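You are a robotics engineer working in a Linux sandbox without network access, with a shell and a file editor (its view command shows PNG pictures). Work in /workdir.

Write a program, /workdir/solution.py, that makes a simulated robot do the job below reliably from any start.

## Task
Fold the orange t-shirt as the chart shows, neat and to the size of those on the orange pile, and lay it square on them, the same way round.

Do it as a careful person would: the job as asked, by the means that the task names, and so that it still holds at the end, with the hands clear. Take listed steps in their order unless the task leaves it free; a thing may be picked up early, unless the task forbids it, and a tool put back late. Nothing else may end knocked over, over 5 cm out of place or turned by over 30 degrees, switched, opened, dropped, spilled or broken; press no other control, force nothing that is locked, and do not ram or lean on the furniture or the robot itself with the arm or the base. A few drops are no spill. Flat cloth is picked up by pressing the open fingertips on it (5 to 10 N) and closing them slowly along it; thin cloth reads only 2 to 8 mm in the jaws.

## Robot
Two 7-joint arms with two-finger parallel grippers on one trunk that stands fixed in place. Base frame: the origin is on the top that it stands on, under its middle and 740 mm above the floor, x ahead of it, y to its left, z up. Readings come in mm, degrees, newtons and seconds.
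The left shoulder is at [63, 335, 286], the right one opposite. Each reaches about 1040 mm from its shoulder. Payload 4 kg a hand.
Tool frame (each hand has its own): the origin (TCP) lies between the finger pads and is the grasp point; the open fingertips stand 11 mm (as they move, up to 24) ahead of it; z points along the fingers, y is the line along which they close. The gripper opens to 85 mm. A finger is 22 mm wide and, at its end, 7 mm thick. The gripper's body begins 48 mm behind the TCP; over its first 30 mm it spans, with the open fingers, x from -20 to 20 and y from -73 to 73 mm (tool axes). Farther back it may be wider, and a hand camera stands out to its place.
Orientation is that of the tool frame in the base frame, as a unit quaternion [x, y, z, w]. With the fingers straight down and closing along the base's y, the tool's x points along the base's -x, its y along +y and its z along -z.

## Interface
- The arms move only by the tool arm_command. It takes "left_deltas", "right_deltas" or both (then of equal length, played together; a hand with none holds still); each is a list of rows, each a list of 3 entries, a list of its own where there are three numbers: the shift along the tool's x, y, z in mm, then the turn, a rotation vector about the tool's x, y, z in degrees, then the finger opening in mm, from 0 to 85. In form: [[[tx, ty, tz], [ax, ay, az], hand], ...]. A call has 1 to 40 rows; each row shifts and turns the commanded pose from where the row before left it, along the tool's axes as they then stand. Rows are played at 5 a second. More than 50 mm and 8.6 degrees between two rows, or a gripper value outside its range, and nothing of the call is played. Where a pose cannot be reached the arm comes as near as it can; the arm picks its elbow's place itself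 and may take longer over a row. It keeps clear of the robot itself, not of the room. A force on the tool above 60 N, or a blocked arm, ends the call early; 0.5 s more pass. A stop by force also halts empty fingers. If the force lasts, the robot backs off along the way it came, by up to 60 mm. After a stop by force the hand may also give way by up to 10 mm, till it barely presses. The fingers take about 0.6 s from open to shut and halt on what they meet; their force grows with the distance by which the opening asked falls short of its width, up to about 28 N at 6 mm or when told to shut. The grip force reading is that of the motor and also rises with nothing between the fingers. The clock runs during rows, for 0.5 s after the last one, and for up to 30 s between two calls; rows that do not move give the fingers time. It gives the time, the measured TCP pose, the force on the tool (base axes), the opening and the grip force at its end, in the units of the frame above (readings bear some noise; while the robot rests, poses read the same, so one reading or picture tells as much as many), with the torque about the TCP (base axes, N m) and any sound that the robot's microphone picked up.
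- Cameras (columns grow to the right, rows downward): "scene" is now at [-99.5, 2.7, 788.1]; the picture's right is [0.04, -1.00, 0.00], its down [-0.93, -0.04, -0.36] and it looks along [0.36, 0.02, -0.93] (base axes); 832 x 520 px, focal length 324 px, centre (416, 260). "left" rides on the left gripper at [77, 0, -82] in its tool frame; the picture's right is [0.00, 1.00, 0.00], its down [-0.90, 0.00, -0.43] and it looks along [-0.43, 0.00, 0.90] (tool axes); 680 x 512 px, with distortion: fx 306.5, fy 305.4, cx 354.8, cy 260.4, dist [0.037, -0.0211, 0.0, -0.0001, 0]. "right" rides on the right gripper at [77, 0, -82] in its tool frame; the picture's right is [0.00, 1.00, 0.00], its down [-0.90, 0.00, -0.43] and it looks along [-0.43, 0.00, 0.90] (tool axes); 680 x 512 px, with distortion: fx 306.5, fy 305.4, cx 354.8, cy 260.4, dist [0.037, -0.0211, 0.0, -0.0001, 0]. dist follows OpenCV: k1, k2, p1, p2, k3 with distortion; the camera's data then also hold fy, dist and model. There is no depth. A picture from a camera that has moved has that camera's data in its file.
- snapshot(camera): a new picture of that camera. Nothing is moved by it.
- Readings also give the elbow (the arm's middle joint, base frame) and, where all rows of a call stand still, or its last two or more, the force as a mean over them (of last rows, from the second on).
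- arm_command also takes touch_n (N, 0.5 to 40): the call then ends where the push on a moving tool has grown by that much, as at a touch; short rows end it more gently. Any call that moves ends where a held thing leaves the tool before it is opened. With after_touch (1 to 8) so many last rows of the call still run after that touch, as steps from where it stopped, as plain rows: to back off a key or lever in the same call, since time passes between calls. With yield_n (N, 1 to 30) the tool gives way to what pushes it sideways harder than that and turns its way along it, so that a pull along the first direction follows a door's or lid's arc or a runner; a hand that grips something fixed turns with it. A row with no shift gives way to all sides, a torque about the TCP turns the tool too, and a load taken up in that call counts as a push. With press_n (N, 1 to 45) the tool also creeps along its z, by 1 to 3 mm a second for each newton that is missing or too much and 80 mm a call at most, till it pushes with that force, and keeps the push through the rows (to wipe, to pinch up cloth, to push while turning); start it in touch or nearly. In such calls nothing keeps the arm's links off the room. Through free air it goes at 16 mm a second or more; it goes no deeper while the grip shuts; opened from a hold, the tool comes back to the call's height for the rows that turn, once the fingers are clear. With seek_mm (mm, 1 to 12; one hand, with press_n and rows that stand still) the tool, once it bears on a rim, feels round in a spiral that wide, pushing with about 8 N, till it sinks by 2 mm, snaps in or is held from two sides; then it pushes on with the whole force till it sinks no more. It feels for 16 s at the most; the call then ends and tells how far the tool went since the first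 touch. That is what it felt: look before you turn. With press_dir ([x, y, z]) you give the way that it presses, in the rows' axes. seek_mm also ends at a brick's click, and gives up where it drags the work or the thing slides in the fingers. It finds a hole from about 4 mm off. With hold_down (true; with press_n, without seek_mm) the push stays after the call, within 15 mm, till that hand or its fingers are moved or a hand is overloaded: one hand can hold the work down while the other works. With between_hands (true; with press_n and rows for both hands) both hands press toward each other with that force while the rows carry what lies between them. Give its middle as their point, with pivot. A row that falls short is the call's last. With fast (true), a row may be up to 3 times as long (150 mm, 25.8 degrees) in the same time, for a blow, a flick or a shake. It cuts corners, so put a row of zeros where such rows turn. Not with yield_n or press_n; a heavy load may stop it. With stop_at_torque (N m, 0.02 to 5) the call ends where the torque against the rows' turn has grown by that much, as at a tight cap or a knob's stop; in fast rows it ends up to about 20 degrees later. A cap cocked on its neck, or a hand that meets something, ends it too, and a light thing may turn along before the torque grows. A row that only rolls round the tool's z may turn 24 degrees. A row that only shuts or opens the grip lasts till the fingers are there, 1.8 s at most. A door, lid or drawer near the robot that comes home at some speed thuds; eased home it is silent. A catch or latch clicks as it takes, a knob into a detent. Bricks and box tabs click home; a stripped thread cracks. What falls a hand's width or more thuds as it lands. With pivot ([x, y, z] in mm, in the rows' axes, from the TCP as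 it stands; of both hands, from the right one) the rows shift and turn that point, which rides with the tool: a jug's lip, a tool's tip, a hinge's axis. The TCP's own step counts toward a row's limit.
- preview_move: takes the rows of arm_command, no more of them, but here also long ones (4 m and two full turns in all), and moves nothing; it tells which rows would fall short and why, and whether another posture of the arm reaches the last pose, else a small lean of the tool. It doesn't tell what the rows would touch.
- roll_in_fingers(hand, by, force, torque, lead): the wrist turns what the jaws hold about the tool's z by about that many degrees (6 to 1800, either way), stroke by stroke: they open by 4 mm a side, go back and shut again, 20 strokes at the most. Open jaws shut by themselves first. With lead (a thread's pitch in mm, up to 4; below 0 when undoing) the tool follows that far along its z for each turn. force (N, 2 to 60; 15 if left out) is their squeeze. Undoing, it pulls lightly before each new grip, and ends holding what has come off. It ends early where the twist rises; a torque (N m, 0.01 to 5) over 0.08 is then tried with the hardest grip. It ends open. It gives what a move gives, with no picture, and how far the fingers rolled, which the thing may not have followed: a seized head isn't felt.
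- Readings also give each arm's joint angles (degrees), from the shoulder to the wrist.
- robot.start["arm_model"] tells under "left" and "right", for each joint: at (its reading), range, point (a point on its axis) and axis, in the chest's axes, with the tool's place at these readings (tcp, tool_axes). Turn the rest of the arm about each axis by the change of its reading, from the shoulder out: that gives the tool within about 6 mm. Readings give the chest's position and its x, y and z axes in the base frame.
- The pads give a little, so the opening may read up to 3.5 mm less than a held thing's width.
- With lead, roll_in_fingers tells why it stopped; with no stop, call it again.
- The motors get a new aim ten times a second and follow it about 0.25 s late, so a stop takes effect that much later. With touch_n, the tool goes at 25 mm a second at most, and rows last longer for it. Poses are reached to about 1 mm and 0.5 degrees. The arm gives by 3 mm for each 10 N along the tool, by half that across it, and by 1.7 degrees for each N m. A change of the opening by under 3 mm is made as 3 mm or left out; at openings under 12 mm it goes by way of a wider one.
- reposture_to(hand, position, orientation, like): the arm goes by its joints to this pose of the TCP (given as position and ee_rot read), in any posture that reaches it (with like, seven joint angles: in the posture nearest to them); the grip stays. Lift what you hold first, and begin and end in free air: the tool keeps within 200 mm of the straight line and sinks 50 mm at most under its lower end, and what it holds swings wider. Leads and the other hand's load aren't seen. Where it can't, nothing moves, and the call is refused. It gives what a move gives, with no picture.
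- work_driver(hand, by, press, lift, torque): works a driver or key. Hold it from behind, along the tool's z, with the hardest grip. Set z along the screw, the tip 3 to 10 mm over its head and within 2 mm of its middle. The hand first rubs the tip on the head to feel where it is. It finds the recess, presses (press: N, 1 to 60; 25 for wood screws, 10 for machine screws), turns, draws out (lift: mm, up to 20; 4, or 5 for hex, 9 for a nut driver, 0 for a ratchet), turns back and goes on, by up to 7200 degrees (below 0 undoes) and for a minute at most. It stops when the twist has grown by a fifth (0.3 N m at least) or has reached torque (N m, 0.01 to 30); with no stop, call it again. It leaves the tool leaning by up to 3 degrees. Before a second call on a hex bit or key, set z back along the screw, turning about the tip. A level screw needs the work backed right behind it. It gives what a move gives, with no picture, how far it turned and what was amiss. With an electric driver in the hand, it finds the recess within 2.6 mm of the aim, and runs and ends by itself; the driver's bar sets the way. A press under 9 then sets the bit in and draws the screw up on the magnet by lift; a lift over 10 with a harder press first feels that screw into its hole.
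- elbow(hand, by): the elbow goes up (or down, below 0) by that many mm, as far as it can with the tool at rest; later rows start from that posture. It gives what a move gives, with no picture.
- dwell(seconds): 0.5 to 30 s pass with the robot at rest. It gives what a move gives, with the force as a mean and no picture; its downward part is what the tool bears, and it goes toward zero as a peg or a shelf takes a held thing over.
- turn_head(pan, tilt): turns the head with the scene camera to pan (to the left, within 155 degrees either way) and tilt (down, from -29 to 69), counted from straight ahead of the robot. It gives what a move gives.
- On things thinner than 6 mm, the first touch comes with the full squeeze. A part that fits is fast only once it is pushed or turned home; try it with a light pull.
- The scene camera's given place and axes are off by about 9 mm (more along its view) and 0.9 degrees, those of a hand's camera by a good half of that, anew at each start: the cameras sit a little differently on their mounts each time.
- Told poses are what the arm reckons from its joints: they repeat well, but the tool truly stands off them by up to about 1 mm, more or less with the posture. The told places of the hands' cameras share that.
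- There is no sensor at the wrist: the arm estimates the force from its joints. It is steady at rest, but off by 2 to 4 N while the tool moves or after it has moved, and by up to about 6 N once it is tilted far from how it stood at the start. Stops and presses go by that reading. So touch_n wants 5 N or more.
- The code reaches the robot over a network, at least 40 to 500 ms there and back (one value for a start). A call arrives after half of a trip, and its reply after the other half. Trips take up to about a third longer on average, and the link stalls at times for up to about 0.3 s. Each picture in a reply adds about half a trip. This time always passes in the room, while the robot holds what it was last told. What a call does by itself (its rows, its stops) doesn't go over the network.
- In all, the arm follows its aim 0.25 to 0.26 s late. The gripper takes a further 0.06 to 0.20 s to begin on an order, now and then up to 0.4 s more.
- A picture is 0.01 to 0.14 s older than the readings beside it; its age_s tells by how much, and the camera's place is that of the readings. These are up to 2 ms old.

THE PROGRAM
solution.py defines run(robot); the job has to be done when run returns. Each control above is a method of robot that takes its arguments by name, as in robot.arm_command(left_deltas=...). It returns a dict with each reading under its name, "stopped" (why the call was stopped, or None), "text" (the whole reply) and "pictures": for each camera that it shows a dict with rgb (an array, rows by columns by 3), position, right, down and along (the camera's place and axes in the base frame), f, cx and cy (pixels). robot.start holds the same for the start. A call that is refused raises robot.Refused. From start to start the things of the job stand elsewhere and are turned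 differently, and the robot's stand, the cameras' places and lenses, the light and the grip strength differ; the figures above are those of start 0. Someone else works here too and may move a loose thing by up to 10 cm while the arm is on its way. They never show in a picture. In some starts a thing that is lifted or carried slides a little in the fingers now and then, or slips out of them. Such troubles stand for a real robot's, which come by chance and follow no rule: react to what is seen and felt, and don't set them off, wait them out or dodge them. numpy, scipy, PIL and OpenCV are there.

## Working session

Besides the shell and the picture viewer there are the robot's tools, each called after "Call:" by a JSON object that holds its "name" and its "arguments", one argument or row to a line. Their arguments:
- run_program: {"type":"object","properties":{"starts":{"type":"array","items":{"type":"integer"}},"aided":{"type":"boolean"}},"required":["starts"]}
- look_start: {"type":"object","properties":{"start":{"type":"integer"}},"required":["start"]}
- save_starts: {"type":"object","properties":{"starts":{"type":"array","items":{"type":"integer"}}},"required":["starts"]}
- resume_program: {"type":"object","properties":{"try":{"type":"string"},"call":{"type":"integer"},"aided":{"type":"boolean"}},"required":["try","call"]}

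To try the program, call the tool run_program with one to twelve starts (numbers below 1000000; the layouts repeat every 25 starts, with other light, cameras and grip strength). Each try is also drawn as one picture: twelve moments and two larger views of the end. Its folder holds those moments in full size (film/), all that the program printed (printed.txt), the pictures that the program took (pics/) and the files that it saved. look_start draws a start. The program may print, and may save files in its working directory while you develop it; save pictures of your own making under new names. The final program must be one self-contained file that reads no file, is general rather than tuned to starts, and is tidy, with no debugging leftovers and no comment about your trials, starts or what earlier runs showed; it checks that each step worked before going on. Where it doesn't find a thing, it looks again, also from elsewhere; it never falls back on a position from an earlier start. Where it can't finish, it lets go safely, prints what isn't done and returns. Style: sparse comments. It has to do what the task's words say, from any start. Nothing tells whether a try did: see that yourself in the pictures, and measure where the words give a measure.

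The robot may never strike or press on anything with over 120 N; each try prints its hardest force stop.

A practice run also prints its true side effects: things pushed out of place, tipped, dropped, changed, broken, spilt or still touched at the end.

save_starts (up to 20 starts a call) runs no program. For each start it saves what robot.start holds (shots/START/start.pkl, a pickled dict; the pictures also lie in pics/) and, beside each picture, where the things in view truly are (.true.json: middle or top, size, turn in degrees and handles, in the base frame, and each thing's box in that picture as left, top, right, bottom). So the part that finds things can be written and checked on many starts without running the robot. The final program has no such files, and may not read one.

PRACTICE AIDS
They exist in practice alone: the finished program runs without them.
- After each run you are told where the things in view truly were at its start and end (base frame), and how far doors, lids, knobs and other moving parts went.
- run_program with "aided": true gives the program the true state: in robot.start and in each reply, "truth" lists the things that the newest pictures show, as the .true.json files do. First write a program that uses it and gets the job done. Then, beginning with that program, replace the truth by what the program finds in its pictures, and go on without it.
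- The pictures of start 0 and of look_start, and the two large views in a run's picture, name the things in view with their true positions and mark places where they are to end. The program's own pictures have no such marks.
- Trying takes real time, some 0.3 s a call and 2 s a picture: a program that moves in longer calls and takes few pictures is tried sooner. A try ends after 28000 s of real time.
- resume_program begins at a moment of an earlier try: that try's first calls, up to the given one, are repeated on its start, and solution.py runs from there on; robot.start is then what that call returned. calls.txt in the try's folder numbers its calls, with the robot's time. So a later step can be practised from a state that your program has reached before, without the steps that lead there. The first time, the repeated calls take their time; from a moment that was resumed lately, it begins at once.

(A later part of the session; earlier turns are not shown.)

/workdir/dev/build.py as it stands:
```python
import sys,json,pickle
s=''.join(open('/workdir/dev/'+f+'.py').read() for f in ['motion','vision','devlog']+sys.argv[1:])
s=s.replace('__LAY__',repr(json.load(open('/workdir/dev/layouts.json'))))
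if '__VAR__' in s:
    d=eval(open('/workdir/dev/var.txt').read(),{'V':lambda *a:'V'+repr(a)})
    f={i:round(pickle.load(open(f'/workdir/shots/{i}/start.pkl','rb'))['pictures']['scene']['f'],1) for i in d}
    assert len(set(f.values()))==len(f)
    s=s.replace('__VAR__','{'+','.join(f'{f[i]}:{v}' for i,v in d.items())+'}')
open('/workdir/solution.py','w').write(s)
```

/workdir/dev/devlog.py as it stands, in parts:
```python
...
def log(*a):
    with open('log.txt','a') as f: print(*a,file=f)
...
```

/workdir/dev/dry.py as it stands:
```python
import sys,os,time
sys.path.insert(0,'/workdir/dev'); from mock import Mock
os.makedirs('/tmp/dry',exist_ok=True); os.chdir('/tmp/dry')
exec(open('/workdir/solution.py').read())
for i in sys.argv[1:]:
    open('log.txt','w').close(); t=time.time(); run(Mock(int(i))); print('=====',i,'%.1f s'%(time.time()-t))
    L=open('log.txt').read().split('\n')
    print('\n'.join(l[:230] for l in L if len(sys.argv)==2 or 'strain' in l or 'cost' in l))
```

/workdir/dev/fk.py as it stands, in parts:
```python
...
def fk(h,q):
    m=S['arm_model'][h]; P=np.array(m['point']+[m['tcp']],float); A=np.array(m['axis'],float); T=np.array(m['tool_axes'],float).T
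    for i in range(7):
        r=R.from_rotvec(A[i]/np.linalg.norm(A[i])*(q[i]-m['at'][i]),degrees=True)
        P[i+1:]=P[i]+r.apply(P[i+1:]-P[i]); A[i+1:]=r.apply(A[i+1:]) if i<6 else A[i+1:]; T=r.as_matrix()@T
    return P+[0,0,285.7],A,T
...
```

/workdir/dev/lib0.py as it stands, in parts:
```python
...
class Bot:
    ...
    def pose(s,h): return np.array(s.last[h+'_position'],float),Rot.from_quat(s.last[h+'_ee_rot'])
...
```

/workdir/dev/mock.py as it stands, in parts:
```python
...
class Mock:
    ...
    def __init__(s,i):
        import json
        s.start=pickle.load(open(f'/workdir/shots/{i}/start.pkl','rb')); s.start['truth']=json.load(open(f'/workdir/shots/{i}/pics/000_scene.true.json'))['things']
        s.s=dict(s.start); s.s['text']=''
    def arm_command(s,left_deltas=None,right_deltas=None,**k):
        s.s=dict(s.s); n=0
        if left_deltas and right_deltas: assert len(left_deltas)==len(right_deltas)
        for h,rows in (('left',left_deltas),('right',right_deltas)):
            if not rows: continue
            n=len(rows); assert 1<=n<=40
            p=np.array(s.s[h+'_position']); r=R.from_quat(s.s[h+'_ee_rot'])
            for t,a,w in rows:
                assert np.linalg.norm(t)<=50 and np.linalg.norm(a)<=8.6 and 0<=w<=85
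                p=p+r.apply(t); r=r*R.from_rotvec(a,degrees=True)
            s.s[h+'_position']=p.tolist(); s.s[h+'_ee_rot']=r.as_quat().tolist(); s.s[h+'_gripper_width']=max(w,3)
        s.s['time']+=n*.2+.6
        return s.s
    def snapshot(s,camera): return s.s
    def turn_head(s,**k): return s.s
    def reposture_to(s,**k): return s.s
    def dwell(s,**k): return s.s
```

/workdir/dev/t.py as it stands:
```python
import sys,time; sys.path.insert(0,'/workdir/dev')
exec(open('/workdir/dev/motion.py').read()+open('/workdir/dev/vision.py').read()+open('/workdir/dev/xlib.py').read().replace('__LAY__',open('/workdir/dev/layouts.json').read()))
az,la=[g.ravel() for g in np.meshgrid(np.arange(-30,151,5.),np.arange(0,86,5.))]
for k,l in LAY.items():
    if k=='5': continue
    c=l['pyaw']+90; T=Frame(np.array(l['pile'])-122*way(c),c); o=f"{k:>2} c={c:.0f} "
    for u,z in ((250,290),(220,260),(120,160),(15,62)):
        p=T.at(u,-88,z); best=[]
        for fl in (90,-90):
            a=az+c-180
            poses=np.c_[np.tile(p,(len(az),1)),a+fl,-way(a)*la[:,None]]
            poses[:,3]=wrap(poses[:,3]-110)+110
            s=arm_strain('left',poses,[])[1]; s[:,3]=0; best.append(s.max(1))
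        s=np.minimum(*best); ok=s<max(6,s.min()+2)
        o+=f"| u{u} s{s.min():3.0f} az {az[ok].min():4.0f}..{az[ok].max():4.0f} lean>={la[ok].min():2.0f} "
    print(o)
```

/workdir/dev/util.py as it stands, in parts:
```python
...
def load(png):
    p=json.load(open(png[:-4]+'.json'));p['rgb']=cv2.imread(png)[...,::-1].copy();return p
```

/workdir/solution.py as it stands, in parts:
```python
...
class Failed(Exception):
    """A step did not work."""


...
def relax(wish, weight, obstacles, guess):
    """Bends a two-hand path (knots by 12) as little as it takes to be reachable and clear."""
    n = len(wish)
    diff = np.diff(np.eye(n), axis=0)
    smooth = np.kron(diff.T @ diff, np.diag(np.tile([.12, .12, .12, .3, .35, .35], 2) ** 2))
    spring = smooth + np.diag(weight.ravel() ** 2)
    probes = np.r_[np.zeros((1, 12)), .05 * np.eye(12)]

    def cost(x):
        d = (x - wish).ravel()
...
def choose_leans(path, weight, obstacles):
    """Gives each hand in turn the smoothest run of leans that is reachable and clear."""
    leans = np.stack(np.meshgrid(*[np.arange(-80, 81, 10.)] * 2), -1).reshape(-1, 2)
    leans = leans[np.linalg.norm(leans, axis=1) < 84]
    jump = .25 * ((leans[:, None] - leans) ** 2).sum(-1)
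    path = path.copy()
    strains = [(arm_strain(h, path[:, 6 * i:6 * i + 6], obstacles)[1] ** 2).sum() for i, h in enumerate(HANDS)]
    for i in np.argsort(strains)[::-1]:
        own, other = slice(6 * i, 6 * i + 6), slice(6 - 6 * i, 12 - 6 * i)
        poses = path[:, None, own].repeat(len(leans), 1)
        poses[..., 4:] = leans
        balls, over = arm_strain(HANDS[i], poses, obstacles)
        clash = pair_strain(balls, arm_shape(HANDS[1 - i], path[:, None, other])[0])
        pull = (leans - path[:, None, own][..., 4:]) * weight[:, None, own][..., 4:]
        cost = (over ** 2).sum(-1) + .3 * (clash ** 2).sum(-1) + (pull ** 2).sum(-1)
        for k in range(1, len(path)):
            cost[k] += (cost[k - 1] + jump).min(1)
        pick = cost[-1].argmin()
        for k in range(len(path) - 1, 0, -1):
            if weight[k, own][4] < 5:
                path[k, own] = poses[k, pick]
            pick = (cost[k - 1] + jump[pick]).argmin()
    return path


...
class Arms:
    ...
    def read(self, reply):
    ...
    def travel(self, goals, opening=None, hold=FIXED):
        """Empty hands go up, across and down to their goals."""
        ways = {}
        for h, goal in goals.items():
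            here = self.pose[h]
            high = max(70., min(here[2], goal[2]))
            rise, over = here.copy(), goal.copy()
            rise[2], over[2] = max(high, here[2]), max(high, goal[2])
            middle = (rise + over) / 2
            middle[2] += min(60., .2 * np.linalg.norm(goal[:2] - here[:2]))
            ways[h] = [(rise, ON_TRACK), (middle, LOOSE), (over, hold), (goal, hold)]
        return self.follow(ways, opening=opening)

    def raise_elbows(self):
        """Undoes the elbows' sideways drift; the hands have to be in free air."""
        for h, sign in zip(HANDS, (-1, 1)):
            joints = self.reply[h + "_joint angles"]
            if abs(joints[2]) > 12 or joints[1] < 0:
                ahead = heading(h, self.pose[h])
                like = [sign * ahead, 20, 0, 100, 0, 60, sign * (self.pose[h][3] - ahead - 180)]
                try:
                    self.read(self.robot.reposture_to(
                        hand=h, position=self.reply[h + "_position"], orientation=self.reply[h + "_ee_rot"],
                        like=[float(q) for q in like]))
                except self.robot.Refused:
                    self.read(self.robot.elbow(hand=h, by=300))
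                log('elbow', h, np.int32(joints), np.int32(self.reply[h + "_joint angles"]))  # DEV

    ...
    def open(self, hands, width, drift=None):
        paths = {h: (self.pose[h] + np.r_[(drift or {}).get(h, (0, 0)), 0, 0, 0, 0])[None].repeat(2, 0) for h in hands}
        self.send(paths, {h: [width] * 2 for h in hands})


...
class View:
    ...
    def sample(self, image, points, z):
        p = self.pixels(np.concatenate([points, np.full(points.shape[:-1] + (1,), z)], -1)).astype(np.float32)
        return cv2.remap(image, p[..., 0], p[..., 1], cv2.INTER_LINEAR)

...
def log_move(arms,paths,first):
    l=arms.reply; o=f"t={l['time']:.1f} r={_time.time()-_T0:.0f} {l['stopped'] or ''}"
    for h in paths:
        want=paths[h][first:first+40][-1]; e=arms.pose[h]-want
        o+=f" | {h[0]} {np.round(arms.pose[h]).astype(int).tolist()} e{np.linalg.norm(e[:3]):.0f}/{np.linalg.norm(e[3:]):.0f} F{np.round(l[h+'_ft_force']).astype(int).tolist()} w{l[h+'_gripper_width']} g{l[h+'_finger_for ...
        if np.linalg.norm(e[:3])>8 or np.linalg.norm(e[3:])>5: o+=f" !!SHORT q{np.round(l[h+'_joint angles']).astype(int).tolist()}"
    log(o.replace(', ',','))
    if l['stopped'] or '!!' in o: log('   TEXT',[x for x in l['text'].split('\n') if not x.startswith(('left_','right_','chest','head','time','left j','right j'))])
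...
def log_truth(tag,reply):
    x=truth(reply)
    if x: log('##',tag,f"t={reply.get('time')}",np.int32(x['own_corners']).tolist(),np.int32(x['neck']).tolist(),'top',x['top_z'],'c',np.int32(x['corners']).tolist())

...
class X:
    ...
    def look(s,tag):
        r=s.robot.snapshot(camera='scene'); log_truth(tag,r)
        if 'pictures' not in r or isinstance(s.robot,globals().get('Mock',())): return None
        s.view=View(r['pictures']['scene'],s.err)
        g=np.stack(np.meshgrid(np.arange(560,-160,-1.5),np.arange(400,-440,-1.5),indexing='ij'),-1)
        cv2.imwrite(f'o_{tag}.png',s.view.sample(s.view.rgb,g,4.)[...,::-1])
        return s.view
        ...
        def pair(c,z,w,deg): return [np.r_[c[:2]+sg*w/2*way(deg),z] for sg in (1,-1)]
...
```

View /workdir/pics/t.png

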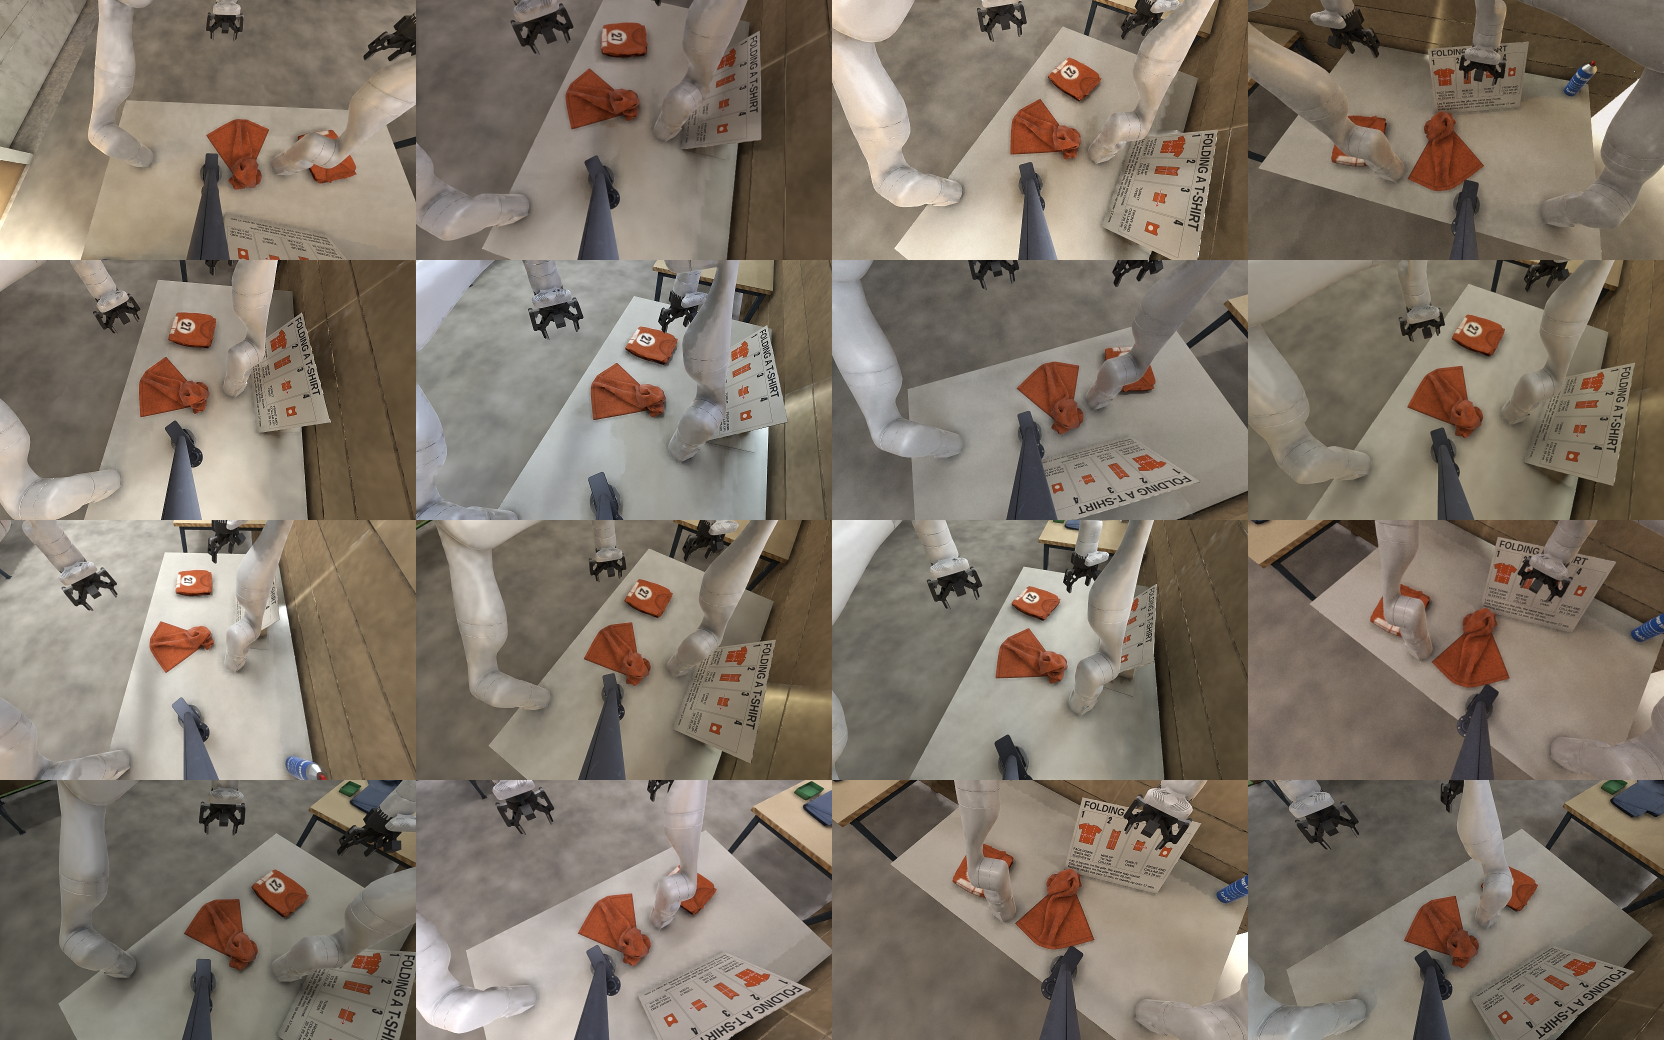

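```bash
cd /workdir; mkdir -p dev/old; cp dev/motion.py dev/vision.py dev/devlog.py dev/build.py dev/dry.py dev/old/; mv dev/e?.py dev/x?.py dev/xlib.py dev/lib0.py dev/t.py dev/maps.py dev/edges.py dev/old/
cat > dev/motion.py <<'E'
"""Folds the loose orange t-shirt as the chart shows and lays it on the orange pile."""
from collections import namedtuple
from itertools import product

import cv2
import numpy as np
from scipy import ndimage
from scipy.optimize import least_squares
from scipy.spatial.transform import Rotation


class Failed(Exception):
    """A step did not work."""


# ---------------------------------------------------------------- geometry (mm, degrees)

def vec(*a):
    return np.array(a, float)


def norm(v):
    return np.linalg.norm(v, axis=-1)


def unit(v):
    return np.asarray(v, float) / np.maximum(norm(v), 1e-9)[..., None]


def way(degrees):
    return np.stack([np.cos(np.radians(degrees)), np.sin(np.radians(degrees))], -1)


def angle(v):
    return np.degrees(np.arctan2(v[..., 1], v[..., 0]))


def wrap(degrees):
    return (degrees + 180) % 360 - 180


def left_of(v):
    return vec(-v[1], v[0])


def raised(points, z):
    points = np.asarray(points, float)[..., :2]
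    return np.concatenate([points, np.broadcast_to(z, points.shape[:-1])[..., None]], -1)


def lattice(first, second):
    return np.stack(np.meshgrid(first, second, indexing="ij"), -1).astype(float)


class Frame:
    """On the table: u runs toward a shirt's collar, v to the left of that."""

    def __init__(self, origin, degrees):
        self.origin, self.degrees = np.array(origin[:2], float), float(degrees)
        self.u = way(self.degrees)
        self.v = left_of(self.u)

    def at(self, u, v=0.):
        return self.origin + np.multiply.outer(u, self.u) + np.multiply.outer(v, self.v)

    def world(self, points):
        return self.at(*np.moveaxis(np.asarray(points, float), -1, 0))

    def local(self, points):
        d = np.asarray(points)[..., :2] - self.origin
        return np.stack([d @ self.u, d @ self.v], -1)


# ---------------------------------------------------------------- arm model
# A hand pose is [x, y, z of the fingertips, yaw, lean x, lean y]. At zero lean the fingers point
# down; they close across the yaw's direction, and the camera stands out on the opposite side.

HANDS = ("left", "right")
SHOULDER = {"left": vec(60, 330, 286), "right": vec(60, -330, 286)}
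UPPER_ARM, FOREARM, WRIST_TO_TIP, TCP_TO_TIP = 421., 314., 333., 23.
# Spheres (x, y, z from the fingertips, radius) in tool axes; the last one is the wrist.
HAND_BALLS = np.array([
    [0, 0, -22, 24], [0, 30, -68, 30], [0, -30, -68, 30], [0, 0, -120, 44], [77, 0, -113, 32],
    [0, 0, -170, 45], [52, 24, -198, 33], [52, -24, -198, 33], [0, 0, -255, 46], [0, 0, -333, 54]], float)
ARM_RADII = np.r_[HAND_BALLS[:, 3], 46, 46, 48, 56, 52, 52, 54]
# Capsules (end, end, radius): the two arm columns, then the camera post.
TRUNK = [((60, 330, 0), (60, 330, 286), 54), ((60, -330, 0), (60, -330, 286), 54),
         ((0, 0, 0), (0, 0, 25), 52), ((0, 0, 85), (45, 0, 85), 32),
         ((0, 0, 100), (-140, 0, 740), 30), ((-120, 0, 780), (-120, 0, 800), 80)]
LEANS = lattice(*[np.arange(-80, 81, 10)] * 2).reshape(-1, 2)
LEANS = LEANS[norm(LEANS) < 84]


def tool_axes(pose):
    flat = pose.reshape(-1, 6)
    lean = Rotation.from_rotvec(np.radians(np.c_[flat[:, 5], -flat[:, 4], 0 * flat[:, 4]]))
    c, s = way(flat[:, 3]).T
    upright = np.stack([-c, -s, 0 * c, -s, c, 0 * c, 0 * c, 0 * c, 0 * c - 1], -1).reshape(-1, 3, 3)
    return (lean.as_matrix() @ upright).reshape(pose.shape[:-1] + (3, 3))


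def heading(hand, point):
    inward = -30 if hand == "left" else 30
    return wrap(angle(point[..., :2] - SHOULDER[hand][:2]) - inward) + inward


def arm_shape(hand, pose):
    """Spheres along the arm with its elbow up, and by how much it oversteps its joint ranges."""
    axes = tool_axes(pose)
    balls = pose[..., None, :3] + HAND_BALLS[:, :3] @ np.swapaxes(axes, -1, -2)
    wrist, shoulder = balls[..., -1, :], SHOULDER[hand]
    reach = wrist - shoulder
    span, ahead = norm(reach), unit(reach)
    up = unit(vec(0, 0, 1) - ahead * ahead[..., 2:])
    held = span.clip(150, 734)[..., None]
    along = (held ** 2 + UPPER_ARM ** 2 - FOREARM ** 2) / (2 * held)
    elbow = shoulder + along * ahead + np.sqrt((UPPER_ARM ** 2 - along ** 2).clip(0)) * up
    forearm = unit(wrist - elbow)
    bend = np.degrees(np.arccos((forearm * axes[..., 2]).sum(-1).clip(-1, 1)))
    hinge = np.cross(forearm, axes[..., 2]) + .3 * np.cross(up, ahead)
    roll = pose[..., 3] - heading(hand, wrist) - 180
    roll += wrap(angle((hinge[..., None] * axes[..., [1, 0]]).sum(-2) * vec(-1, 1)) - roll)
    # An arm that reaches past the other one's column has to pass in front of it.
    tip_past, wrist_past = (-np.sign(shoulder[1]) * p[..., 1] - 330 for p in (pose, wrist))
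    share = (tip_past / (tip_past - wrist_past).clip(1)).clip(0, 1)
    behind = (150 - pose[..., 0] - share * (wrist[..., 0] - pose[..., 0])) * (tip_past / 40).clip(0, 1)
    over = np.stack([252 - span, span - 712, 3 * (bend - 106), 2 * (abs(roll) - 155),
                     130 - norm(reach[..., :2]), behind], -1)
    links = [wrist + (elbow - wrist) * k for k in (.25, .5, .75, 1)]
    links += [elbow + (shoulder - elbow) * k for k in (.22, .44, .66)]
    return np.concatenate([balls, np.stack(links, -2)], -2), over


def capsule_gap(balls, radii, capsules):
    a, b = (np.array([c[i] for c in capsules], float) for i in (0, 1))
    d = balls[..., None, :] - a
    k = ((d * (b - a)).sum(-1) / ((b - a) ** 2).sum(-1)).clip(0, 1)
    gap = norm(d - k[..., None] * (b - a)) - radii[:, None] - [c[2] for c in capsules]
    return gap.reshape(balls.shape[:-2] + (-1,))


def arm_strain(hand, pose, obstacles, spare=0.):
    balls, over = arm_shape(hand, pose)
    n = len(HAND_BALLS) + 2
    near = 14 - capsule_gap(balls[..., :n, :], ARM_RADII[:n], TRUNK + obstacles)
    low = 8 + ARM_RADII[3:n] - balls[..., 3:n, 2]
    return balls, (np.concatenate([over, near, low], -1) + spare).clip(0)


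def pair_strain(a, b, spare=0.):
    square = (a * a).sum(-1)[..., None] + (b * b).sum(-1)[..., None, :] - 2 * a @ np.swapaxes(b, -1, -2)
    gap = np.sqrt(square.clip(0)) - ARM_RADII[:, None] - ARM_RADII
    return (20 + spare - gap).clip(0).reshape(gap.shape[:-2] + (-1,))


def strain(poses, obstacles, spare=0.):
    a, left = arm_strain("left", poses[..., :6], obstacles, spare)
    b, right = arm_strain("right", poses[..., 6:], obstacles, spare)
    return np.concatenate([left, right, pair_strain(a, b, spare)], -1)
E
cat > /tmp/chk.py <<'E'
import sys,re,glob; sys.path.insert(0,'/workdir/dev')
exec(open('/workdir/dev/motion.py').read())
from fk import fk
def pose_of(h,q):
    P,A,T=fk(h,q); rot=Rotation.from_matrix(T); z=T[:,2]
    lean=unit(z[:2])*np.degrees(np.arccos(-z[2])); x=(Rotation.from_rotvec(np.radians([-lean[1],lean[0],0]))*rot).apply([-1,0,0])
    tip=P[7]+23*z; near=heading(h,tip)+180+(q[6] if h=='right' else -q[6]); return np.r_[tip,near+wrap(angle(x)-near),lean]
rng=np.random.default_rng(0)
for h in HANDS:
  for _ in range(5):
    q=[rng.uniform(-60,60),rng.uniform(0,50),0,rng.uniform(50,110),rng.uniform(-60,60),rng.uniform(30,90),rng.uniform(-160,160)]
    p=pose_of(h,q); o=arm_shape(h,p)[1]; print(h,np.int32(q),np.int32(p[3:]),'roll %.0f bend %.0f'%(o[3]/2+155,o[2]/3+106))
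for f in sorted(glob.glob('/workdir/runs/012*/log.txt')):
    for l in open(f):
        q=re.findall(r'q(\[[-\d,]+\])',l)
        if len(q)==2:
            P=[vec(*eval(x)) for x in re.findall(r'[lr] (\[[-\d,]+\])',l)]
            a,b=arm_shape('left',P[0]),arm_shape('right',P[1]); s=pair_strain(a[0],b[0]); t=arm_strain('left',P[0],[])[1]
            print(f[-15:-8],'pair %.0f'%s.max(),divmod(s.argmax(),17),'left %.0f'%t.max(),t.argmax(),'rolls %.0f %.0f'%(a[1][3]/2+155,b[1][3]/2+155),eval(q[0])[6],eval(q[1])[6])
E
python /tmp/chk.py
```

```text
left [ 16  13   0  52 -58  78 132] [ 24  10 -65] roll 130 bend 79
left [  12   36    0   82   52   78 -159] [307   3  51] roll 157 bend 79
left [ 42   1   0  93 -38  81  13] [128 -23 -31] roll 12 bend 82
left [-24  21   0  51 -45  70  47] [158  50 -27] roll 43 bend 70
left [ 13  19   0 109  57  71  48] [87  8 52] roll 52 bend 71
right [ 22  19   0  58  26  61 -60] [145  47  -7] roll 58 bend 62
right [ -1  44   0 106 -17  64 -57] [109 -32  17] roll 59 bend 64
right [11 16  0 73 46 43 39] [251  56 -24] roll 49 bend 44
right [ -49   41    0   97  -31   82 -141] [-27   2  49] roll 142 bend 83
right [ -19    7    0   77   35   43 -143] [ 31  41 -44] roll 136 bend 44
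_start0 pair 6 (np.int64(4), np.int64(6)) left 0 0 rolls 11 145 2 118
_start0 pair 6 (np.int64(5), np.int64(16)) left 0 0 rolls 15 141 5 139
start10 pair 6 (np.int64(4), np.int64(4)) left 0 0 rolls 36 146 26 136
start11 pair 11 (np.int64(4), np.int64(4)) left 0 0 rolls 12 142 2 140
start11 pair 0 (np.int64(0), np.int64(0)) left 0 0 rolls 11 140 2 139
start11 pair 0 (np.int64(0), np.int64(0)) left 0 0 rolls 12 139 2 137
start13 pair 15 (np.int64(4), np.int64(4)) left 0 0 rolls 6 145 -2 109
start13 pair 7 (np.int64(4), np.int64(4)) left 0 0 rolls 5 144 -2 142
start14 pair 0 (np.int64(0), np.int64(0)) left 0 0 rolls 11 146 4 122
start14 pair 0 (np.int64(0), np.int64(0)) left 0 0 rolls 10 144 4 121
start20 pair 4 (np.int64(4), np.int64(6)) left 1 1 rolls 16 144 9 108
start20 pair 7 (np.int64(4), np.int64(6)) left 0 0 rolls 17 143 9 107
_start4 pair 13 (np.int64(4), np.int64(6)) left 0 0 rolls 5 135 0 119
_start4 pair 15 (np.int64(4), np.int64(4)) left 0 0 rolls 12 132 9 113
_start9 pair 9 (np.int64(4), np.int64(6)) left 0 1 rolls 23 148 15 96
_start9 pair 15 (np.int64(4), np.int64(6)) left 0 0 rolls 23 147 15 95
```

```bash
cd /workdir; cat > dev/arms.py <<'E'


def relax(wish, weight, obstacles, spare, guess):
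    """Bends a two-hand path (knots by 12) as little as it takes to be reachable and clear."""
    n = len(wish)
    diff = np.diff(np.eye(n), axis=0)
    smooth = np.kron(diff.T @ diff, np.diag(np.tile([.12, .12, .12, .3, .35, .35], 2) ** 2))
    spring = smooth + np.diag(weight.ravel() ** 2)
    probes = np.r_[np.zeros((1, 12)), .05 * np.eye(12)]

    def cost(x):
        d = (x - wish).ravel()
        return d @ spring @ d + (strain(x[1:], obstacles, spare) ** 2).sum()

    x, best = guess, cost(guess)
    for _ in range(25):
        if best < 1e-3:
            break
        r = strain(x[:, None] + probes, obstacles, spare)
        r[0] = 0
        jac = (r[:, 1:] - r[:, :1]) / .05
        hess = spring.copy()
        for i in range(n):
            hess[12 * i:12 * i + 12, 12 * i:12 * i + 12] += jac[i] @ jac[i].T
        grad = spring @ (x - wish).ravel() + (jac @ r[:, 0, :, None]).ravel()
        step = -np.linalg.solve(hess, grad).reshape(n, 12)
        step *= min(1, 40 / max(abs(step).max(), 1e-9))
        trials = ((cost(x + k * step), x + k * step) for k in (1, .4, .15, .05))
        lower, trial = next((t for t in trials if t[0] < best), (None, None))
        if trial is None:
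            break
        x, gain, best = trial, best - lower, lower
        if gain < .003 * best:
            break
    return x, best


def choose_leans(path, weight, obstacles, spare):
    """Gives each hand in turn the smoothest run of leans that is reachable and clear."""
    jump = .25 * ((LEANS[:, None] - LEANS) ** 2).sum(-1)
    path = path.copy()
    strains = [(arm_strain(h, path[:, 6 * i:6 * i + 6], obstacles)[1] ** 2).sum() for i, h in enumerate(HANDS)]
    for i in np.argsort(strains)[::-1]:
        own, other = slice(6 * i, 6 * i + 6), slice(6 - 6 * i, 12 - 6 * i)
        poses = path[:, None, own].repeat(len(LEANS), 1)
        poses[..., 4:] = LEANS
        balls, over = arm_strain(HANDS[i], poses, obstacles, spare)
        clash = pair_strain(balls, arm_shape(HANDS[1 - i], path[:, None, other])[0], spare)
        pull = (LEANS - path[:, None, own][..., 4:]) * weight[:, None, own][..., 4:]
        cost = (over ** 2).sum(-1) + .3 * (clash ** 2).sum(-1) + (pull ** 2).sum(-1)
        for k in range(1, len(path)):
            cost[k] += (cost[k - 1] + jump).min(1)
        pick = cost[-1].argmin()
        for k in range(len(path) - 1, 0, -1):
            if weight[k, own][4] < 5:
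                path[k, own] = poses[k, pick]
            pick = (cost[k - 1] + jump[pick]).argmin()
    return path


# ---------------------------------------------------------------- motion

# How firmly each number of a pose is kept.
FIXED = vec(30, 30, 30, 30, 30, 30)
ON_TRACK = vec(5, 5, 5, .3, .1, .1)
LAYING = vec(5, 5, 5, .5, .3, .3)
ROUGHLY = vec(.4, .4, 3, .1, .2, .2)
LOOSE = vec(.06, .06, .08, .03, .05, .05)

# A pinch: where, the direction in which the fingers close, and by how much that may be off.
Grip = namedtuple("Grip", "point closing slack")
# A moment of a carry: a point for each grip, and how far the cloth has turned since the pinch.
Key = namedtuple("Key", "points turn")


class Arms:
    def __init__(self, robot):
        self.robot, self.obstacles = robot, []
        self.pose, self.opening, self.holding = {}, {}, {}
        self.read(robot.start)
        for h in HANDS:
            width = robot.start[h + "_gripper_width"]
            self.opening[h] = min(width, 85.) if width > 12 else 0.

    def read(self, reply):
        self.reply = reply
        for h in HANDS:
            rot = Rotation.from_quat(reply[h + "_ee_rot"])
            z = rot.apply([0, 0, 1])
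            lean = unit(z[:2]) * np.degrees(np.arccos(np.clip(-z[2], -1, 1)))
            x = (Rotation.from_rotvec(np.radians([-lean[1], lean[0], 0])) * rot).apply([-1, 0, 0])
            tip = reply[h + "_position"] + TCP_TO_TIP * z
            roll = reply[h + "_joint angles"][6] * (-1 if h == "left" else 1)
            near = heading(h, tip - WRIST_TO_TIP * z) + 180 + roll
            self.pose[h] = np.r_[tip, near + wrap(angle(x) - near), lean]

    def deltas(self, hand, path, widths):
        poses = np.vstack([self.pose[hand], path])
        axes = tool_axes(poses)
        back = np.swapaxes(axes[:-1], 1, 2)
        shifts = (back @ np.diff(poses[:, :3] - TCP_TO_TIP * axes[..., 2], axis=0)[..., None])[..., 0]
        turns = Rotation.from_matrix(back @ axes[1:]).as_rotvec(degrees=True)
        shifts *= np.minimum(1, 49.9 / norm(shifts).clip(1))[:, None]
        turns *= np.minimum(1, 8.55 / norm(turns).clip(1))[:, None]
        return [[s.tolist(), t.tolist(), float(w)] for s, t, w in zip(shifts, turns, widths)]

    def send(self, paths, openings=None, **options):
        """Plays up to 40 poses for each hand in paths; tells whether the hands got there."""
        widths = {h: (openings or {}).get(h, [self.opening[h]] * len(path)) for h, path in paths.items()}
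        rows = {h + "_deltas": self.deltas(h, path, widths[h]) for h, path in paths.items()}
        self.read(self.robot.arm_command(**rows, **options))
        self.opening.update({h: widths[h][-1] for h in paths})
        log_move(self, paths)  # DEV
        return not self.reply["stopped"] and all(
            norm(self.pose[h][:3] - path[-1, :3]) < 12 and norm(self.pose[h][3:] - path[-1, 3:]) < 8
            for h, path in paths.items())

    @staticmethod
    def size(change, mm, degrees):
        d = change.reshape(change.shape[:-1] + (2, 6))
        return np.maximum((norm(d[..., :3]) + .4 * norm(d[..., 4:])) / mm, norm(d[..., 3:]) / degrees).max(-1)

    def both(self):
        return np.r_[self.pose["left"], self.pose["right"]]

    def route(self, ways, spare=0.):
        """ways: for each moving hand, a list of (pose, weight). Returns knots and the leg that each is on."""
        wish, weight, legs = [self.both()], [np.r_[FIXED, FIXED]], [0]
        last = weight[0]
        for i in range(max(map(len, ways.values()))):
            aims = [ways[h][i] if h in ways else (self.pose[h], FIXED) for h in HANDS]
            goal, hold = (np.concatenate(part) for part in zip(*aims))
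            start = wish[-1]
            n = int(np.ceil(max(self.size(goal - start, 60, 25), .01)))
            for k in range(1, n + 1):
                wish.append(start + (goal - start) * k / n)
                weight.append(hold if k == n else np.minimum(hold, last))
                legs.append(i)
            last = hold
        task = np.array(wish), np.array(weight), self.obstacles, spare
        path, cost = relax(*task, task[0])
        if cost > 300:
            path, cost = min((path, cost), relax(*task, choose_leans(*task)), key=lambda found: found[1])
        return path, legs

    def follow(self, ways, step=46., opening=None):
        """Where the arms fall short, the rest is planned anew with more room."""
        for spare in (0., 8., 16.):
            path, legs = self.route(ways, spare)
            clock = np.r_[0, np.cumsum(self.size(np.diff(path, axis=0), step, 7.8) + 1e-6)]
            ticks = np.linspace(0, clock[-1], int(np.ceil(clock[-1])) + 1)[1:]
            rows = np.stack([np.interp(ticks, clock, column) for column in path.T], -1)
            log_plan(rows, self.obstacles)  # DEV
            for part in np.array_split(rows, -(-len(rows) // 40)):
                paths = {h: part[:, 6 * i:6 * i + 6] for i, h in enumerate(HANDS) if h in ways}
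                if not self.send(paths, {h: [w] * len(part) for h, w in (opening or {}).items()}):
                    break
            else:
                return True
            if self.lost():
                break
            knot = self.size(path - self.both(), 1, 1).argmin()
            ways = {h: w[legs[min(knot + 1, len(legs) - 1)]:] for h, w in ways.items()}
        return False

    def travel(self, goals, opening=None, hold=FIXED):
        """Empty hands go up, across and down to their goals."""
        ways = {}
        for h, goal in goals.items():
            rise, over = self.pose[h].copy(), goal.copy()
            high = max(100., min(rise[2], goal[2]))
            rise[2], over[2] = max(high, rise[2]), max(high, goal[2])
            middle = (rise + over) / 2
            middle[2] += min(60., .2 * norm(goal[:2] - rise[:2]))
            ways[h] = [(rise, ROUGHLY), (middle, LOOSE), (over, np.minimum(hold, ROUGHLY)), (goal, hold)]
        return self.follow(ways, opening=opening)

    def raise_elbows(self):
        """Undoes the elbows' sideways drift; the hands have to be in free air."""
        for h, sign in zip(HANDS, (-1, 1)):
            joints = self.reply[h + "_joint angles"]
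            if abs(joints[2]) > 12 or joints[1] < 0:
                ahead = heading(h, self.pose[h])
                like = [sign * ahead, 20, 0, 100, 0, 60, sign * (self.pose[h][3] - ahead - 180)]
                try:
                    self.read(self.robot.reposture_to(
                        hand=h, position=self.reply[h + "_position"], orientation=self.reply[h + "_ee_rot"],
                        like=[float(q) for q in like]))
                except self.robot.Refused:
                    self.read(self.robot.elbow(hand=h, by=300))

    def stances(self, hand, grip, yaw, keys):
        """The hand's best poses with their costs, at the pinch and at each key (point, turn)."""
        off, lean = lattice(np.linspace(-grip.slack, grip.slack, 3), np.arange(-44, 45, 4)).reshape(-1, 2).T
        # Leaning, the fingertips touch with a corner.
        corner = 11 * np.cos(np.radians(lean)) * np.clip(lean / 10, -1, 1)
        ahead = way(yaw + off)
        poses = np.c_[grip.point[:2] + ahead * corner[:, None], grip.point[2] + 11 * abs(np.sin(np.radians(lean))),
                      yaw + off, ahead * lean[:, None]]
        sets = [(poses, (lean / 4) ** 2 + (off / 6) ** 2 + ((yaw - self.pose[hand][3]) / 60) ** 2)]
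        for point, turn in keys:
            sets.append((np.c_[np.tile(np.r_[point, yaw + turn], (len(LEANS), 1)), LEANS], (norm(LEANS) / 12) ** 2))
        found = []
        for poses, cost in sets:
            balls, over = arm_strain(hand, poses, self.obstacles)
            cost = cost + (over ** 2).sum(-1)
            keep = np.argsort(cost)[:36]
            found.append((poses[keep], balls[keep], cost[keep]))
        return found

    def choose(self, grips, track):
        """Which hand takes which of two grips, and how, so that the track can follow: (cost, poses)."""
        options = {}
        for h, (i, grip) in product(HANDS, enumerate(grips)):
            ahead = heading(h, grip.point) + 180
            yaws = ahead + wrap(grip.closing + 90 - ahead) + 180 * np.arange(-2, 3)
            options[h, i] = [self.stances(h, grip, yaw, [(key.points[i], key.turn) for key in track])
                             for yaw in yaws if abs(yaw - ahead) < 200]
        pairs = [(sum(s[2][0] for s in a + b), hands, a, b) for hands in (HANDS, HANDS[::-1])
                 for a, b in product(options[hands[0], 0], options[hands[1], 1])]
        best = (np.inf, None)
        for least, hands, a, b in sorted(pairs, key=lambda pair: pair[0]):
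            if least > best[0]:
                break
            costs = [p[2][:, None] + q[2] + (pair_strain(p[1][:, None], q[1]) ** 2).sum(-1) for p, q in zip(a, b)]
            total = sum(c.min() for c in costs)
            if total < best[0]:
                i, j = np.unravel_index(costs[0].argmin(), costs[0].shape)
                best = (total, dict(zip(hands, (a[0][0][i], b[0][0][j]))))
        return best

    def hover(self, poses, bite):
        return self.travel({h: p + vec(0, 0, 50, 0, 0, 0) for h, p in poses.items()}, {h: bite for h in poses})

    def pinch(self, poses):
        """Presses the open fingertips on the cloth and closes them slowly; tells whether all hold it."""
        self.follow({h: [(p + vec(0, 0, 3, 0, 0, 0), FIXED)] for h, p in poses.items()}, 25.)
        closing = vec(1, 1, .62, .3, 0, 0)
        self.send({h: np.tile(self.pose[h], (len(closing), 1)) for h in poses},
                  {h: self.opening[h] * closing for h in poses}, press_n=7.)
        self.holding = {h: self.pose[h][3] for h in poses}
        return not self.lost()

    def lost(self):
        return any(self.reply[h + "_gripper_width"] < .9 for h in self.holding)

    def tips(self):
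        return np.array([self.pose[h][:3] for h in self.holding])

    def carry(self, track, step, lean=np.zeros(2), hold=ON_TRACK):
        """The holding hands follow the track's keys, and end with about that lean."""
        leans = np.broadcast_to(lean, (len(self.holding), 2))
        ways = {}
        for i, (h, yaw) in enumerate(self.holding.items()):
            run = np.linspace(self.pose[h][4:], leans[i], len(track) + 1)[1:]
            ways[h] = [(np.r_[key.points[i], yaw + key.turn, tilt], hold) for key, tilt in zip(track, run)]
        return self.follow(ways, step) and not self.lost()

    def let_go(self, sweep=np.zeros(2), width=26.):
        """Opens the fingers; sweeping on, the hinder one wipes the pinched end flat."""
        hands, self.holding = list(self.holding), {}
        if not hands:
            return
        moves = dict(zip(hands, np.c_[np.broadcast_to(sweep, (len(hands), 2)), np.zeros((len(hands), 4))]))
        self.send({h: np.tile(self.pose[h] + unit(moves[h]) * width * .4, (2, 1)) for h in hands},
                  {h: [width] * 2 for h in hands})
        if np.any(sweep):
            self.follow({h: [(self.pose[h] + moves[h], ROUGHLY)] for h in hands}, 14.)
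E
cat > dev/devlog.py <<'E'


import time as _time
_T0=_time.time()
def log(*a):
    with open('log.txt','a') as f: print(*a,file=f)
def I(x): return str(np.round(np.asarray(x,float)).astype(int).tolist()).replace(' ','')
def log_move(arms,paths):
    l=arms.reply; o=f"t={l['time']:.1f} r={_time.time()-_T0:.0f} {l['stopped'] or ''}"; bad=False
    for h in paths:
        e=arms.pose[h]-paths[h][-1]; bad|=norm(e[:3])>9 or norm(e[3:])>5
        o+=f" | {h[0]} {I(arms.pose[h])} e{norm(e[:3]):.0f}/{norm(e[3:]):.0f} F{I(l[h+'_ft_force'])} w{l[h+'_gripper_width']}"
    log(o)
    odd=[x for x in l['text'].split('\n') if x and not x.startswith(('left_','right_','chest','head','time','left j','right j'))]
    if l['stopped'] or bad or any('reach' in x or 'sound' in x for x in odd): log('   !!',I(l['left_joint angles']),I(l['right_joint angles']),I(arms.both()),odd)
def what(j,n_obst):
    nb=len(HAND_BALLS); nc=len(TRUNK)+n_obst; m=6+(nb+2)*nc+nb-1
    if j>=2*m: return f'pair {divmod(j-2*m,len(ARM_RADII))}'
    k=j%m
    return 'LR'[j//m]+' '+(['near','far','bend','roll','axis','behind'][k] if k<6 else f'ball/cap {divmod(k-6,nc)}' if k<6+(nb+2)*nc else 'low')
def log_plan(rows,obst):
    s=strain(rows,obst)
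    if s.max()>7:
        i,j=map(int,np.unravel_index(s.argmax(),s.shape))
        log(f'   plan strain {s.max():.0f} row {i+1}/{len(rows)} {what(j,len(obst))} at',I(rows[i]))
def truth(reply,name='orange t-shirt'):
    for x in reply.get('truth') or []:
        if x['name']==name: return x
def log_truth(tag,reply):
    x=truth(reply)
    if x: log('##',tag,"t=0",np.int32(x['own_corners']).tolist(),np.int32(x['neck']).tolist(),'top',x['top_z'],'c',np.int32(x['corners']).tolist())
def log_view(tag,view,frame=None,z=4.,marks=()):
    if frame is None: g=lattice(np.arange(600,-120,-1.5),np.arange(400,-440,-1.5)); px=lambda p:((400-p[1])/1.5,(600-p[0])/1.5)
    else: g=frame.world(lattice(np.arange(290,-50,-1.),np.arange(170,-170,-1.))); px=lambda p:(170-frame.local(p)[1],290-frame.local(p)[0])
    im=np.ascontiguousarray(view.sample(view.rgb,g,z)[...,::-1])
    for p in marks: cv2.circle(im,tuple(int(round(x)) for x in px(p)),2,(255,255,0),-1)
    cv2.imwrite(f'o_{tag}.png',im)
E
cat > dev/probe.py <<'E'

def run(robot):
    import json,re
    seed=int(robot.start['pictures']['scene']['f']*100); rng=np.random.default_rng(seed); a=Arms(robot); out=[]
    a.travel({'left':vec(400,400,330,180,0,0),'right':vec(400,-480,330,160,0,0)},{'left':30.,'right':30.}); a.raise_elbows()
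    def rnd(h,p,lean):
        l=way(rng.uniform(0,360))*lean*np.sqrt(rng.uniform()); return np.r_[p,heading(h,p)+180+rng.uniform(-150,150),l]
    for g in range(8):
        col=g%2
        while True:
            r=rnd('right',vec(rng.uniform(60,400),rng.uniform(-700,-600),rng.uniform(160,300)) if col else vec(rng.uniform(330,480),rng.uniform(-250,0),rng.uniform(180,300)),35)
            if arm_strain('right',r,[])[1].max()==0: break
        a.travel({'right':r}); a.raise_elbows(); r=a.pose['right']
        for n in range(12):
            for _ in range(20000):
                k=rng.integers(2) if col else 2
                p=[vec(rng.uniform(0,200),rng.uniform(-520,-330),rng.uniform(70,300)),vec(rng.uniform(40,130),rng.uniform(-60,280),rng.uniform(40,120)),r[:3]+rng.normal(0,90,3)*[1,1,.3]][k]
                q=rnd('left',p,[70,40,45][k]); d=unit(rng.normal(0,1,3)*[1,1,.2]); s=q+np.r_[d*140,0,0,0]
                if min(s[2],q[2])<40 or arm_shape('left',q)[1].max()>0: continue
                if not 30<strain(np.r_[q,r],[]).max()<60 or strain(np.r_[s,r],[],15).max()>0: continue
                up=s.copy(); up[2]=max(s[2],200); mid=(a.pose['left']+up)/2
                path,_=a.route({'left':[(mid,LOOSE),(up,ROUGHLY),(s,FIXED)]},15)
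                if strain(path[1:],[],10).max()<5: break
            else: continue
            lead=path[np.unique(np.linspace(1,len(path)-1,12).round().astype(int)),:6]; fine=np.linspace(s,q,29)[1:]
            poses=np.vstack([a.pose['left'],lead,fine]); axes=tool_axes(poses); back=np.swapaxes(axes[:-1],1,2)
            sh=(back@np.diff(poses[:,:3]-TCP_TO_TIP*axes[...,2],axis=0)[...,None])[...,0]; tu=Rotation.from_matrix(back@axes[1:]).as_rotvec(degrees=True)
            try: t=robot.preview_move(left_deltas=[[x.tolist(),y.tolist(),30.] for x,y in zip(sh,tu)])['text']
            except robot.Refused as e: t='REFUSED '+str(e)
            out.append(dict(k=int(k),lead=len(lead),s=s.tolist(),q=q.tolist(),r=r.tolist(),text=t,qr=a.reply['right_joint angles']))
            json.dump(out,open('probe.json','w'))
E
cat dev/motion.py dev/arms.py dev/devlog.py dev/probe.py > solution.py
cat > /tmp/p.py <<'E'
import sys,os,time; sys.path.insert(0,'/workdir/dev'); from mock import Mock
os.makedirs('/tmp/dry',exist_ok=True); os.chdir('/tmp/dry')
exec(open('/workdir/solution.py').read())
m=Mock(2); m.preview_move=lambda **k:{'text':''}
t=time.time(); run(m); print(time.time()-t)
import json; print(len(json.load(open('probe.json'))))
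E
python - <<'E'
s=open('/workdir/dev/mock.py').read()
s=s.replace("s.s[h+'_gripper_width']=max(w,3)\n","s.s[h+'_gripper_width']=max(w,3)\n            sg=1 if h=='right' else -1; sh=np.array([60,-330*sg]); z=r.apply([0,0,1]); wr=(p-310*z)[:2]-sh; hd=np.degrees(np.arctan2(wr[1],wr[0]))\n            old=s.hd.get(h); s.hd[h]=hd; q=list(s.s[h+'_joint angles'])\n            if old is None: o=np.array(s.start[h+'_position'])[:2]-sh; old=np.degrees(np.arctan2(o[1],o[0]))\n            x=r.apply([-1,0,0]); l=np.cross([0,0,-1],z); n_=np.linalg.norm(l)\n            if n_>1e-6: x=R.from_rotvec(-l/n_*np.arccos(-z[2])).apply(x)\n            guess=sg*q[6]-sum(a[2] for t,a,w in rows)-((hd-old+180)%360-180); roll=np.degrees(np.arctan2(x[1],x[0]))-hd-180\n            q[6]=sg*(guess+(roll-guess+180)%360-180); s.s[h+'_joint angles']=q\n")
s=s.replace("s.s['text']=''","s.s['text']=''; s.hd={}")
open('/workdir/dev/mock.py','w').write(s)
E
timeout 500 python /tmp/p.py; tail -5 /tmp/dry/log.txt
```

```text
t=9.6 r=0  | r [435,-228,284,293,11,27] e0/0 F[0,0,0] w30.0
t=17.6 r=101  | r [135,-652,238,13,29,4] e0/0 F[0,0,0] w30.0
t=24.6 r=178  | r [407,-52,253,254,22,-20] e0/0 F[0,0,0] w30.0
t=31.2 r=320  | r [287,-686,270,24,-19,-10] e0/0 F[0,0,0] w30.0
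t=38.0 r=405  | r [332,-73,198,257,16,-10] e0/0 F[0,0,0] w30.0
```

```bash
cd /workdir; python - <<'E'
s=open('dev/probe.py').read()
a=s.index("        for n in range(12):"); b=s.index("            lead=path[")
s=s[:a]+'''        cands=[]
        for k in ((0,0,1) if col else (2,)):
            N=3000; U=lambda lo,hi: rng.uniform(lo,hi,N)
            p=[np.c_[U(0,200),U(-520,-330),U(70,300)],np.c_[U(40,130),U(-60,280),U(40,120)],r[:3]+rng.normal(0,90,(N,3))*[1,1,.3]][k]
            l=way(U(0,360) if k else U(170,270))*([70,40,45][k]*np.sqrt(U(0,1)))[:,None]; q=np.c_[p,heading('left',p)+180+U(-150,150),l]
            s=q+np.c_[unit(rng.normal(0,1,(N,3))*[1,1,.2])*140,np.zeros((N,3))]; R=np.tile(r,(N,1)); w=strain(np.c_[q,R],[]).max(-1)
            ok=(np.minimum(s[:,2],q[:,2])>40)&(arm_shape('left',q)[1].max(-1)<0)&(w>32)&(w<65)&(strain(np.c_[s,R],[],8).max(-1)==0)
            cands+=[(k,q[i],s[i]) for i in np.flatnonzero(ok)[:5 if col else 14]]
        log('cands',[c[0] for c in cands])
        for k,q,s in cands:
            up=s.copy(); up[2]=max(s[2],200); mid=(a.pose['left']+up)/2; mid[0]+=100
            path,_=a.route({'left':[(mid,LOOSE),(up,ROUGHLY),(s,FIXED)]},6)
            if strain(path[1:],[],0).max()>3: continue
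'''+s[b:]
open('dev/probe.py','w').write(s)
E
cat dev/motion.py dev/arms.py dev/devlog.py dev/probe.py > solution.py; rm /tmp/dry/log.txt; timeout 500 python /tmp/p.py; tail -9 /tmp/dry/log.txt
```

```text
1.7570879459381104
cands []
t=24.2 r=1  | r [409,-164,270,247,-15,24] e0/0 F[0,0,0] w30.0
cands []
t=30.4 r=1  | r [285,-639,210,35,10,18] e0/0 F[0,0,0] w30.0
cands []
t=38.2 r=1  | r [474,-170,218,310,-18,7] e0/0 F[0,0,0] w30.0
cands []
t=45.4 r=1  | r [244,-681,252,61,31,-7] e0/0 F[0,0,0] w30.0
cands []Traceback (most recent call last):
  File "/tmp/p.py", line 6, in <module>
    import json; print(len(json.load(open('probe.json'))))
                                     ~~~~^^^^^^^^^^^^^^
FileNotFoundError: [Errno 2] No such file or directory: 'probe.json'
```

```bash
cd /workdir; python - <<'E'
s=open('dev/motion.py').read()
s=s.replace("""    near = 14 - capsule_gap(balls[..., :n, :], ARM_RADII[:n], TRUNK + obstacles)
    low = 8 + ARM_RADII[3:n] - balls[..., 3:n, 2]
    return balls, (np.concatenate([over, near, low], -1) + spare).clip(0)""","""    near = 14 + spare - capsule_gap(balls[..., :n, :], ARM_RADII[:n], TRUNK + obstacles)
    low = 8 + ARM_RADII[3:n] - balls[..., 3:n, 2]
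    return balls, np.concatenate([over + spare * vec(1, 1, 1, 2, 0, 0), near, low], -1).clip(0)""")
open('dev/motion.py','w').write(s)
s=open('dev/probe.py').read()
s=s.replace("(arm_shape('left',q)[1].max(-1)<0)","(arm_shape('left',q)[1].max(-1)<=0)")
open('dev/probe.py','w').write(s)
E
cat dev/motion.py dev/arms.py dev/devlog.py dev/probe.py > solution.py; rm /tmp/dry/log.txt; timeout 500 python /tmp/p.py; tail -9 /tmp/dry/log.txt
```

```text
2.4556844234466553
116
cands [0, 0, 0, 0, 0, 0, 0, 0, 0, 0, 1, 1, 1, 1, 1]
t=24.2 r=1  | r [409,-164,270,247,-15,24] e0/0 F[0,0,0] w30.0
cands [2, 2, 2, 2, 2, 2, 2, 2, 2, 2, 2, 2, 2, 2]
t=30.4 r=1  | r [285,-639,210,35,10,18] e0/0 F[0,0,0] w30.0
cands [0, 0, 0, 0, 0, 0, 0, 0, 0, 0, 1, 1, 1, 1, 1]
t=38.2 r=2  | r [474,-170,218,310,-18,7] e0/0 F[0,0,0] w30.0
cands [2, 2, 2, 2, 2, 2, 2, 2, 2, 2, 2, 2, 2, 2]
t=45.4 r=2  | r [244,-681,252,61,31,-7] e0/0 F[0,0,0] w30.0
cands [0, 0, 0, 0, 0, 0, 0, 0, 0, 0, 1, 1, 1, 1, 1]
```

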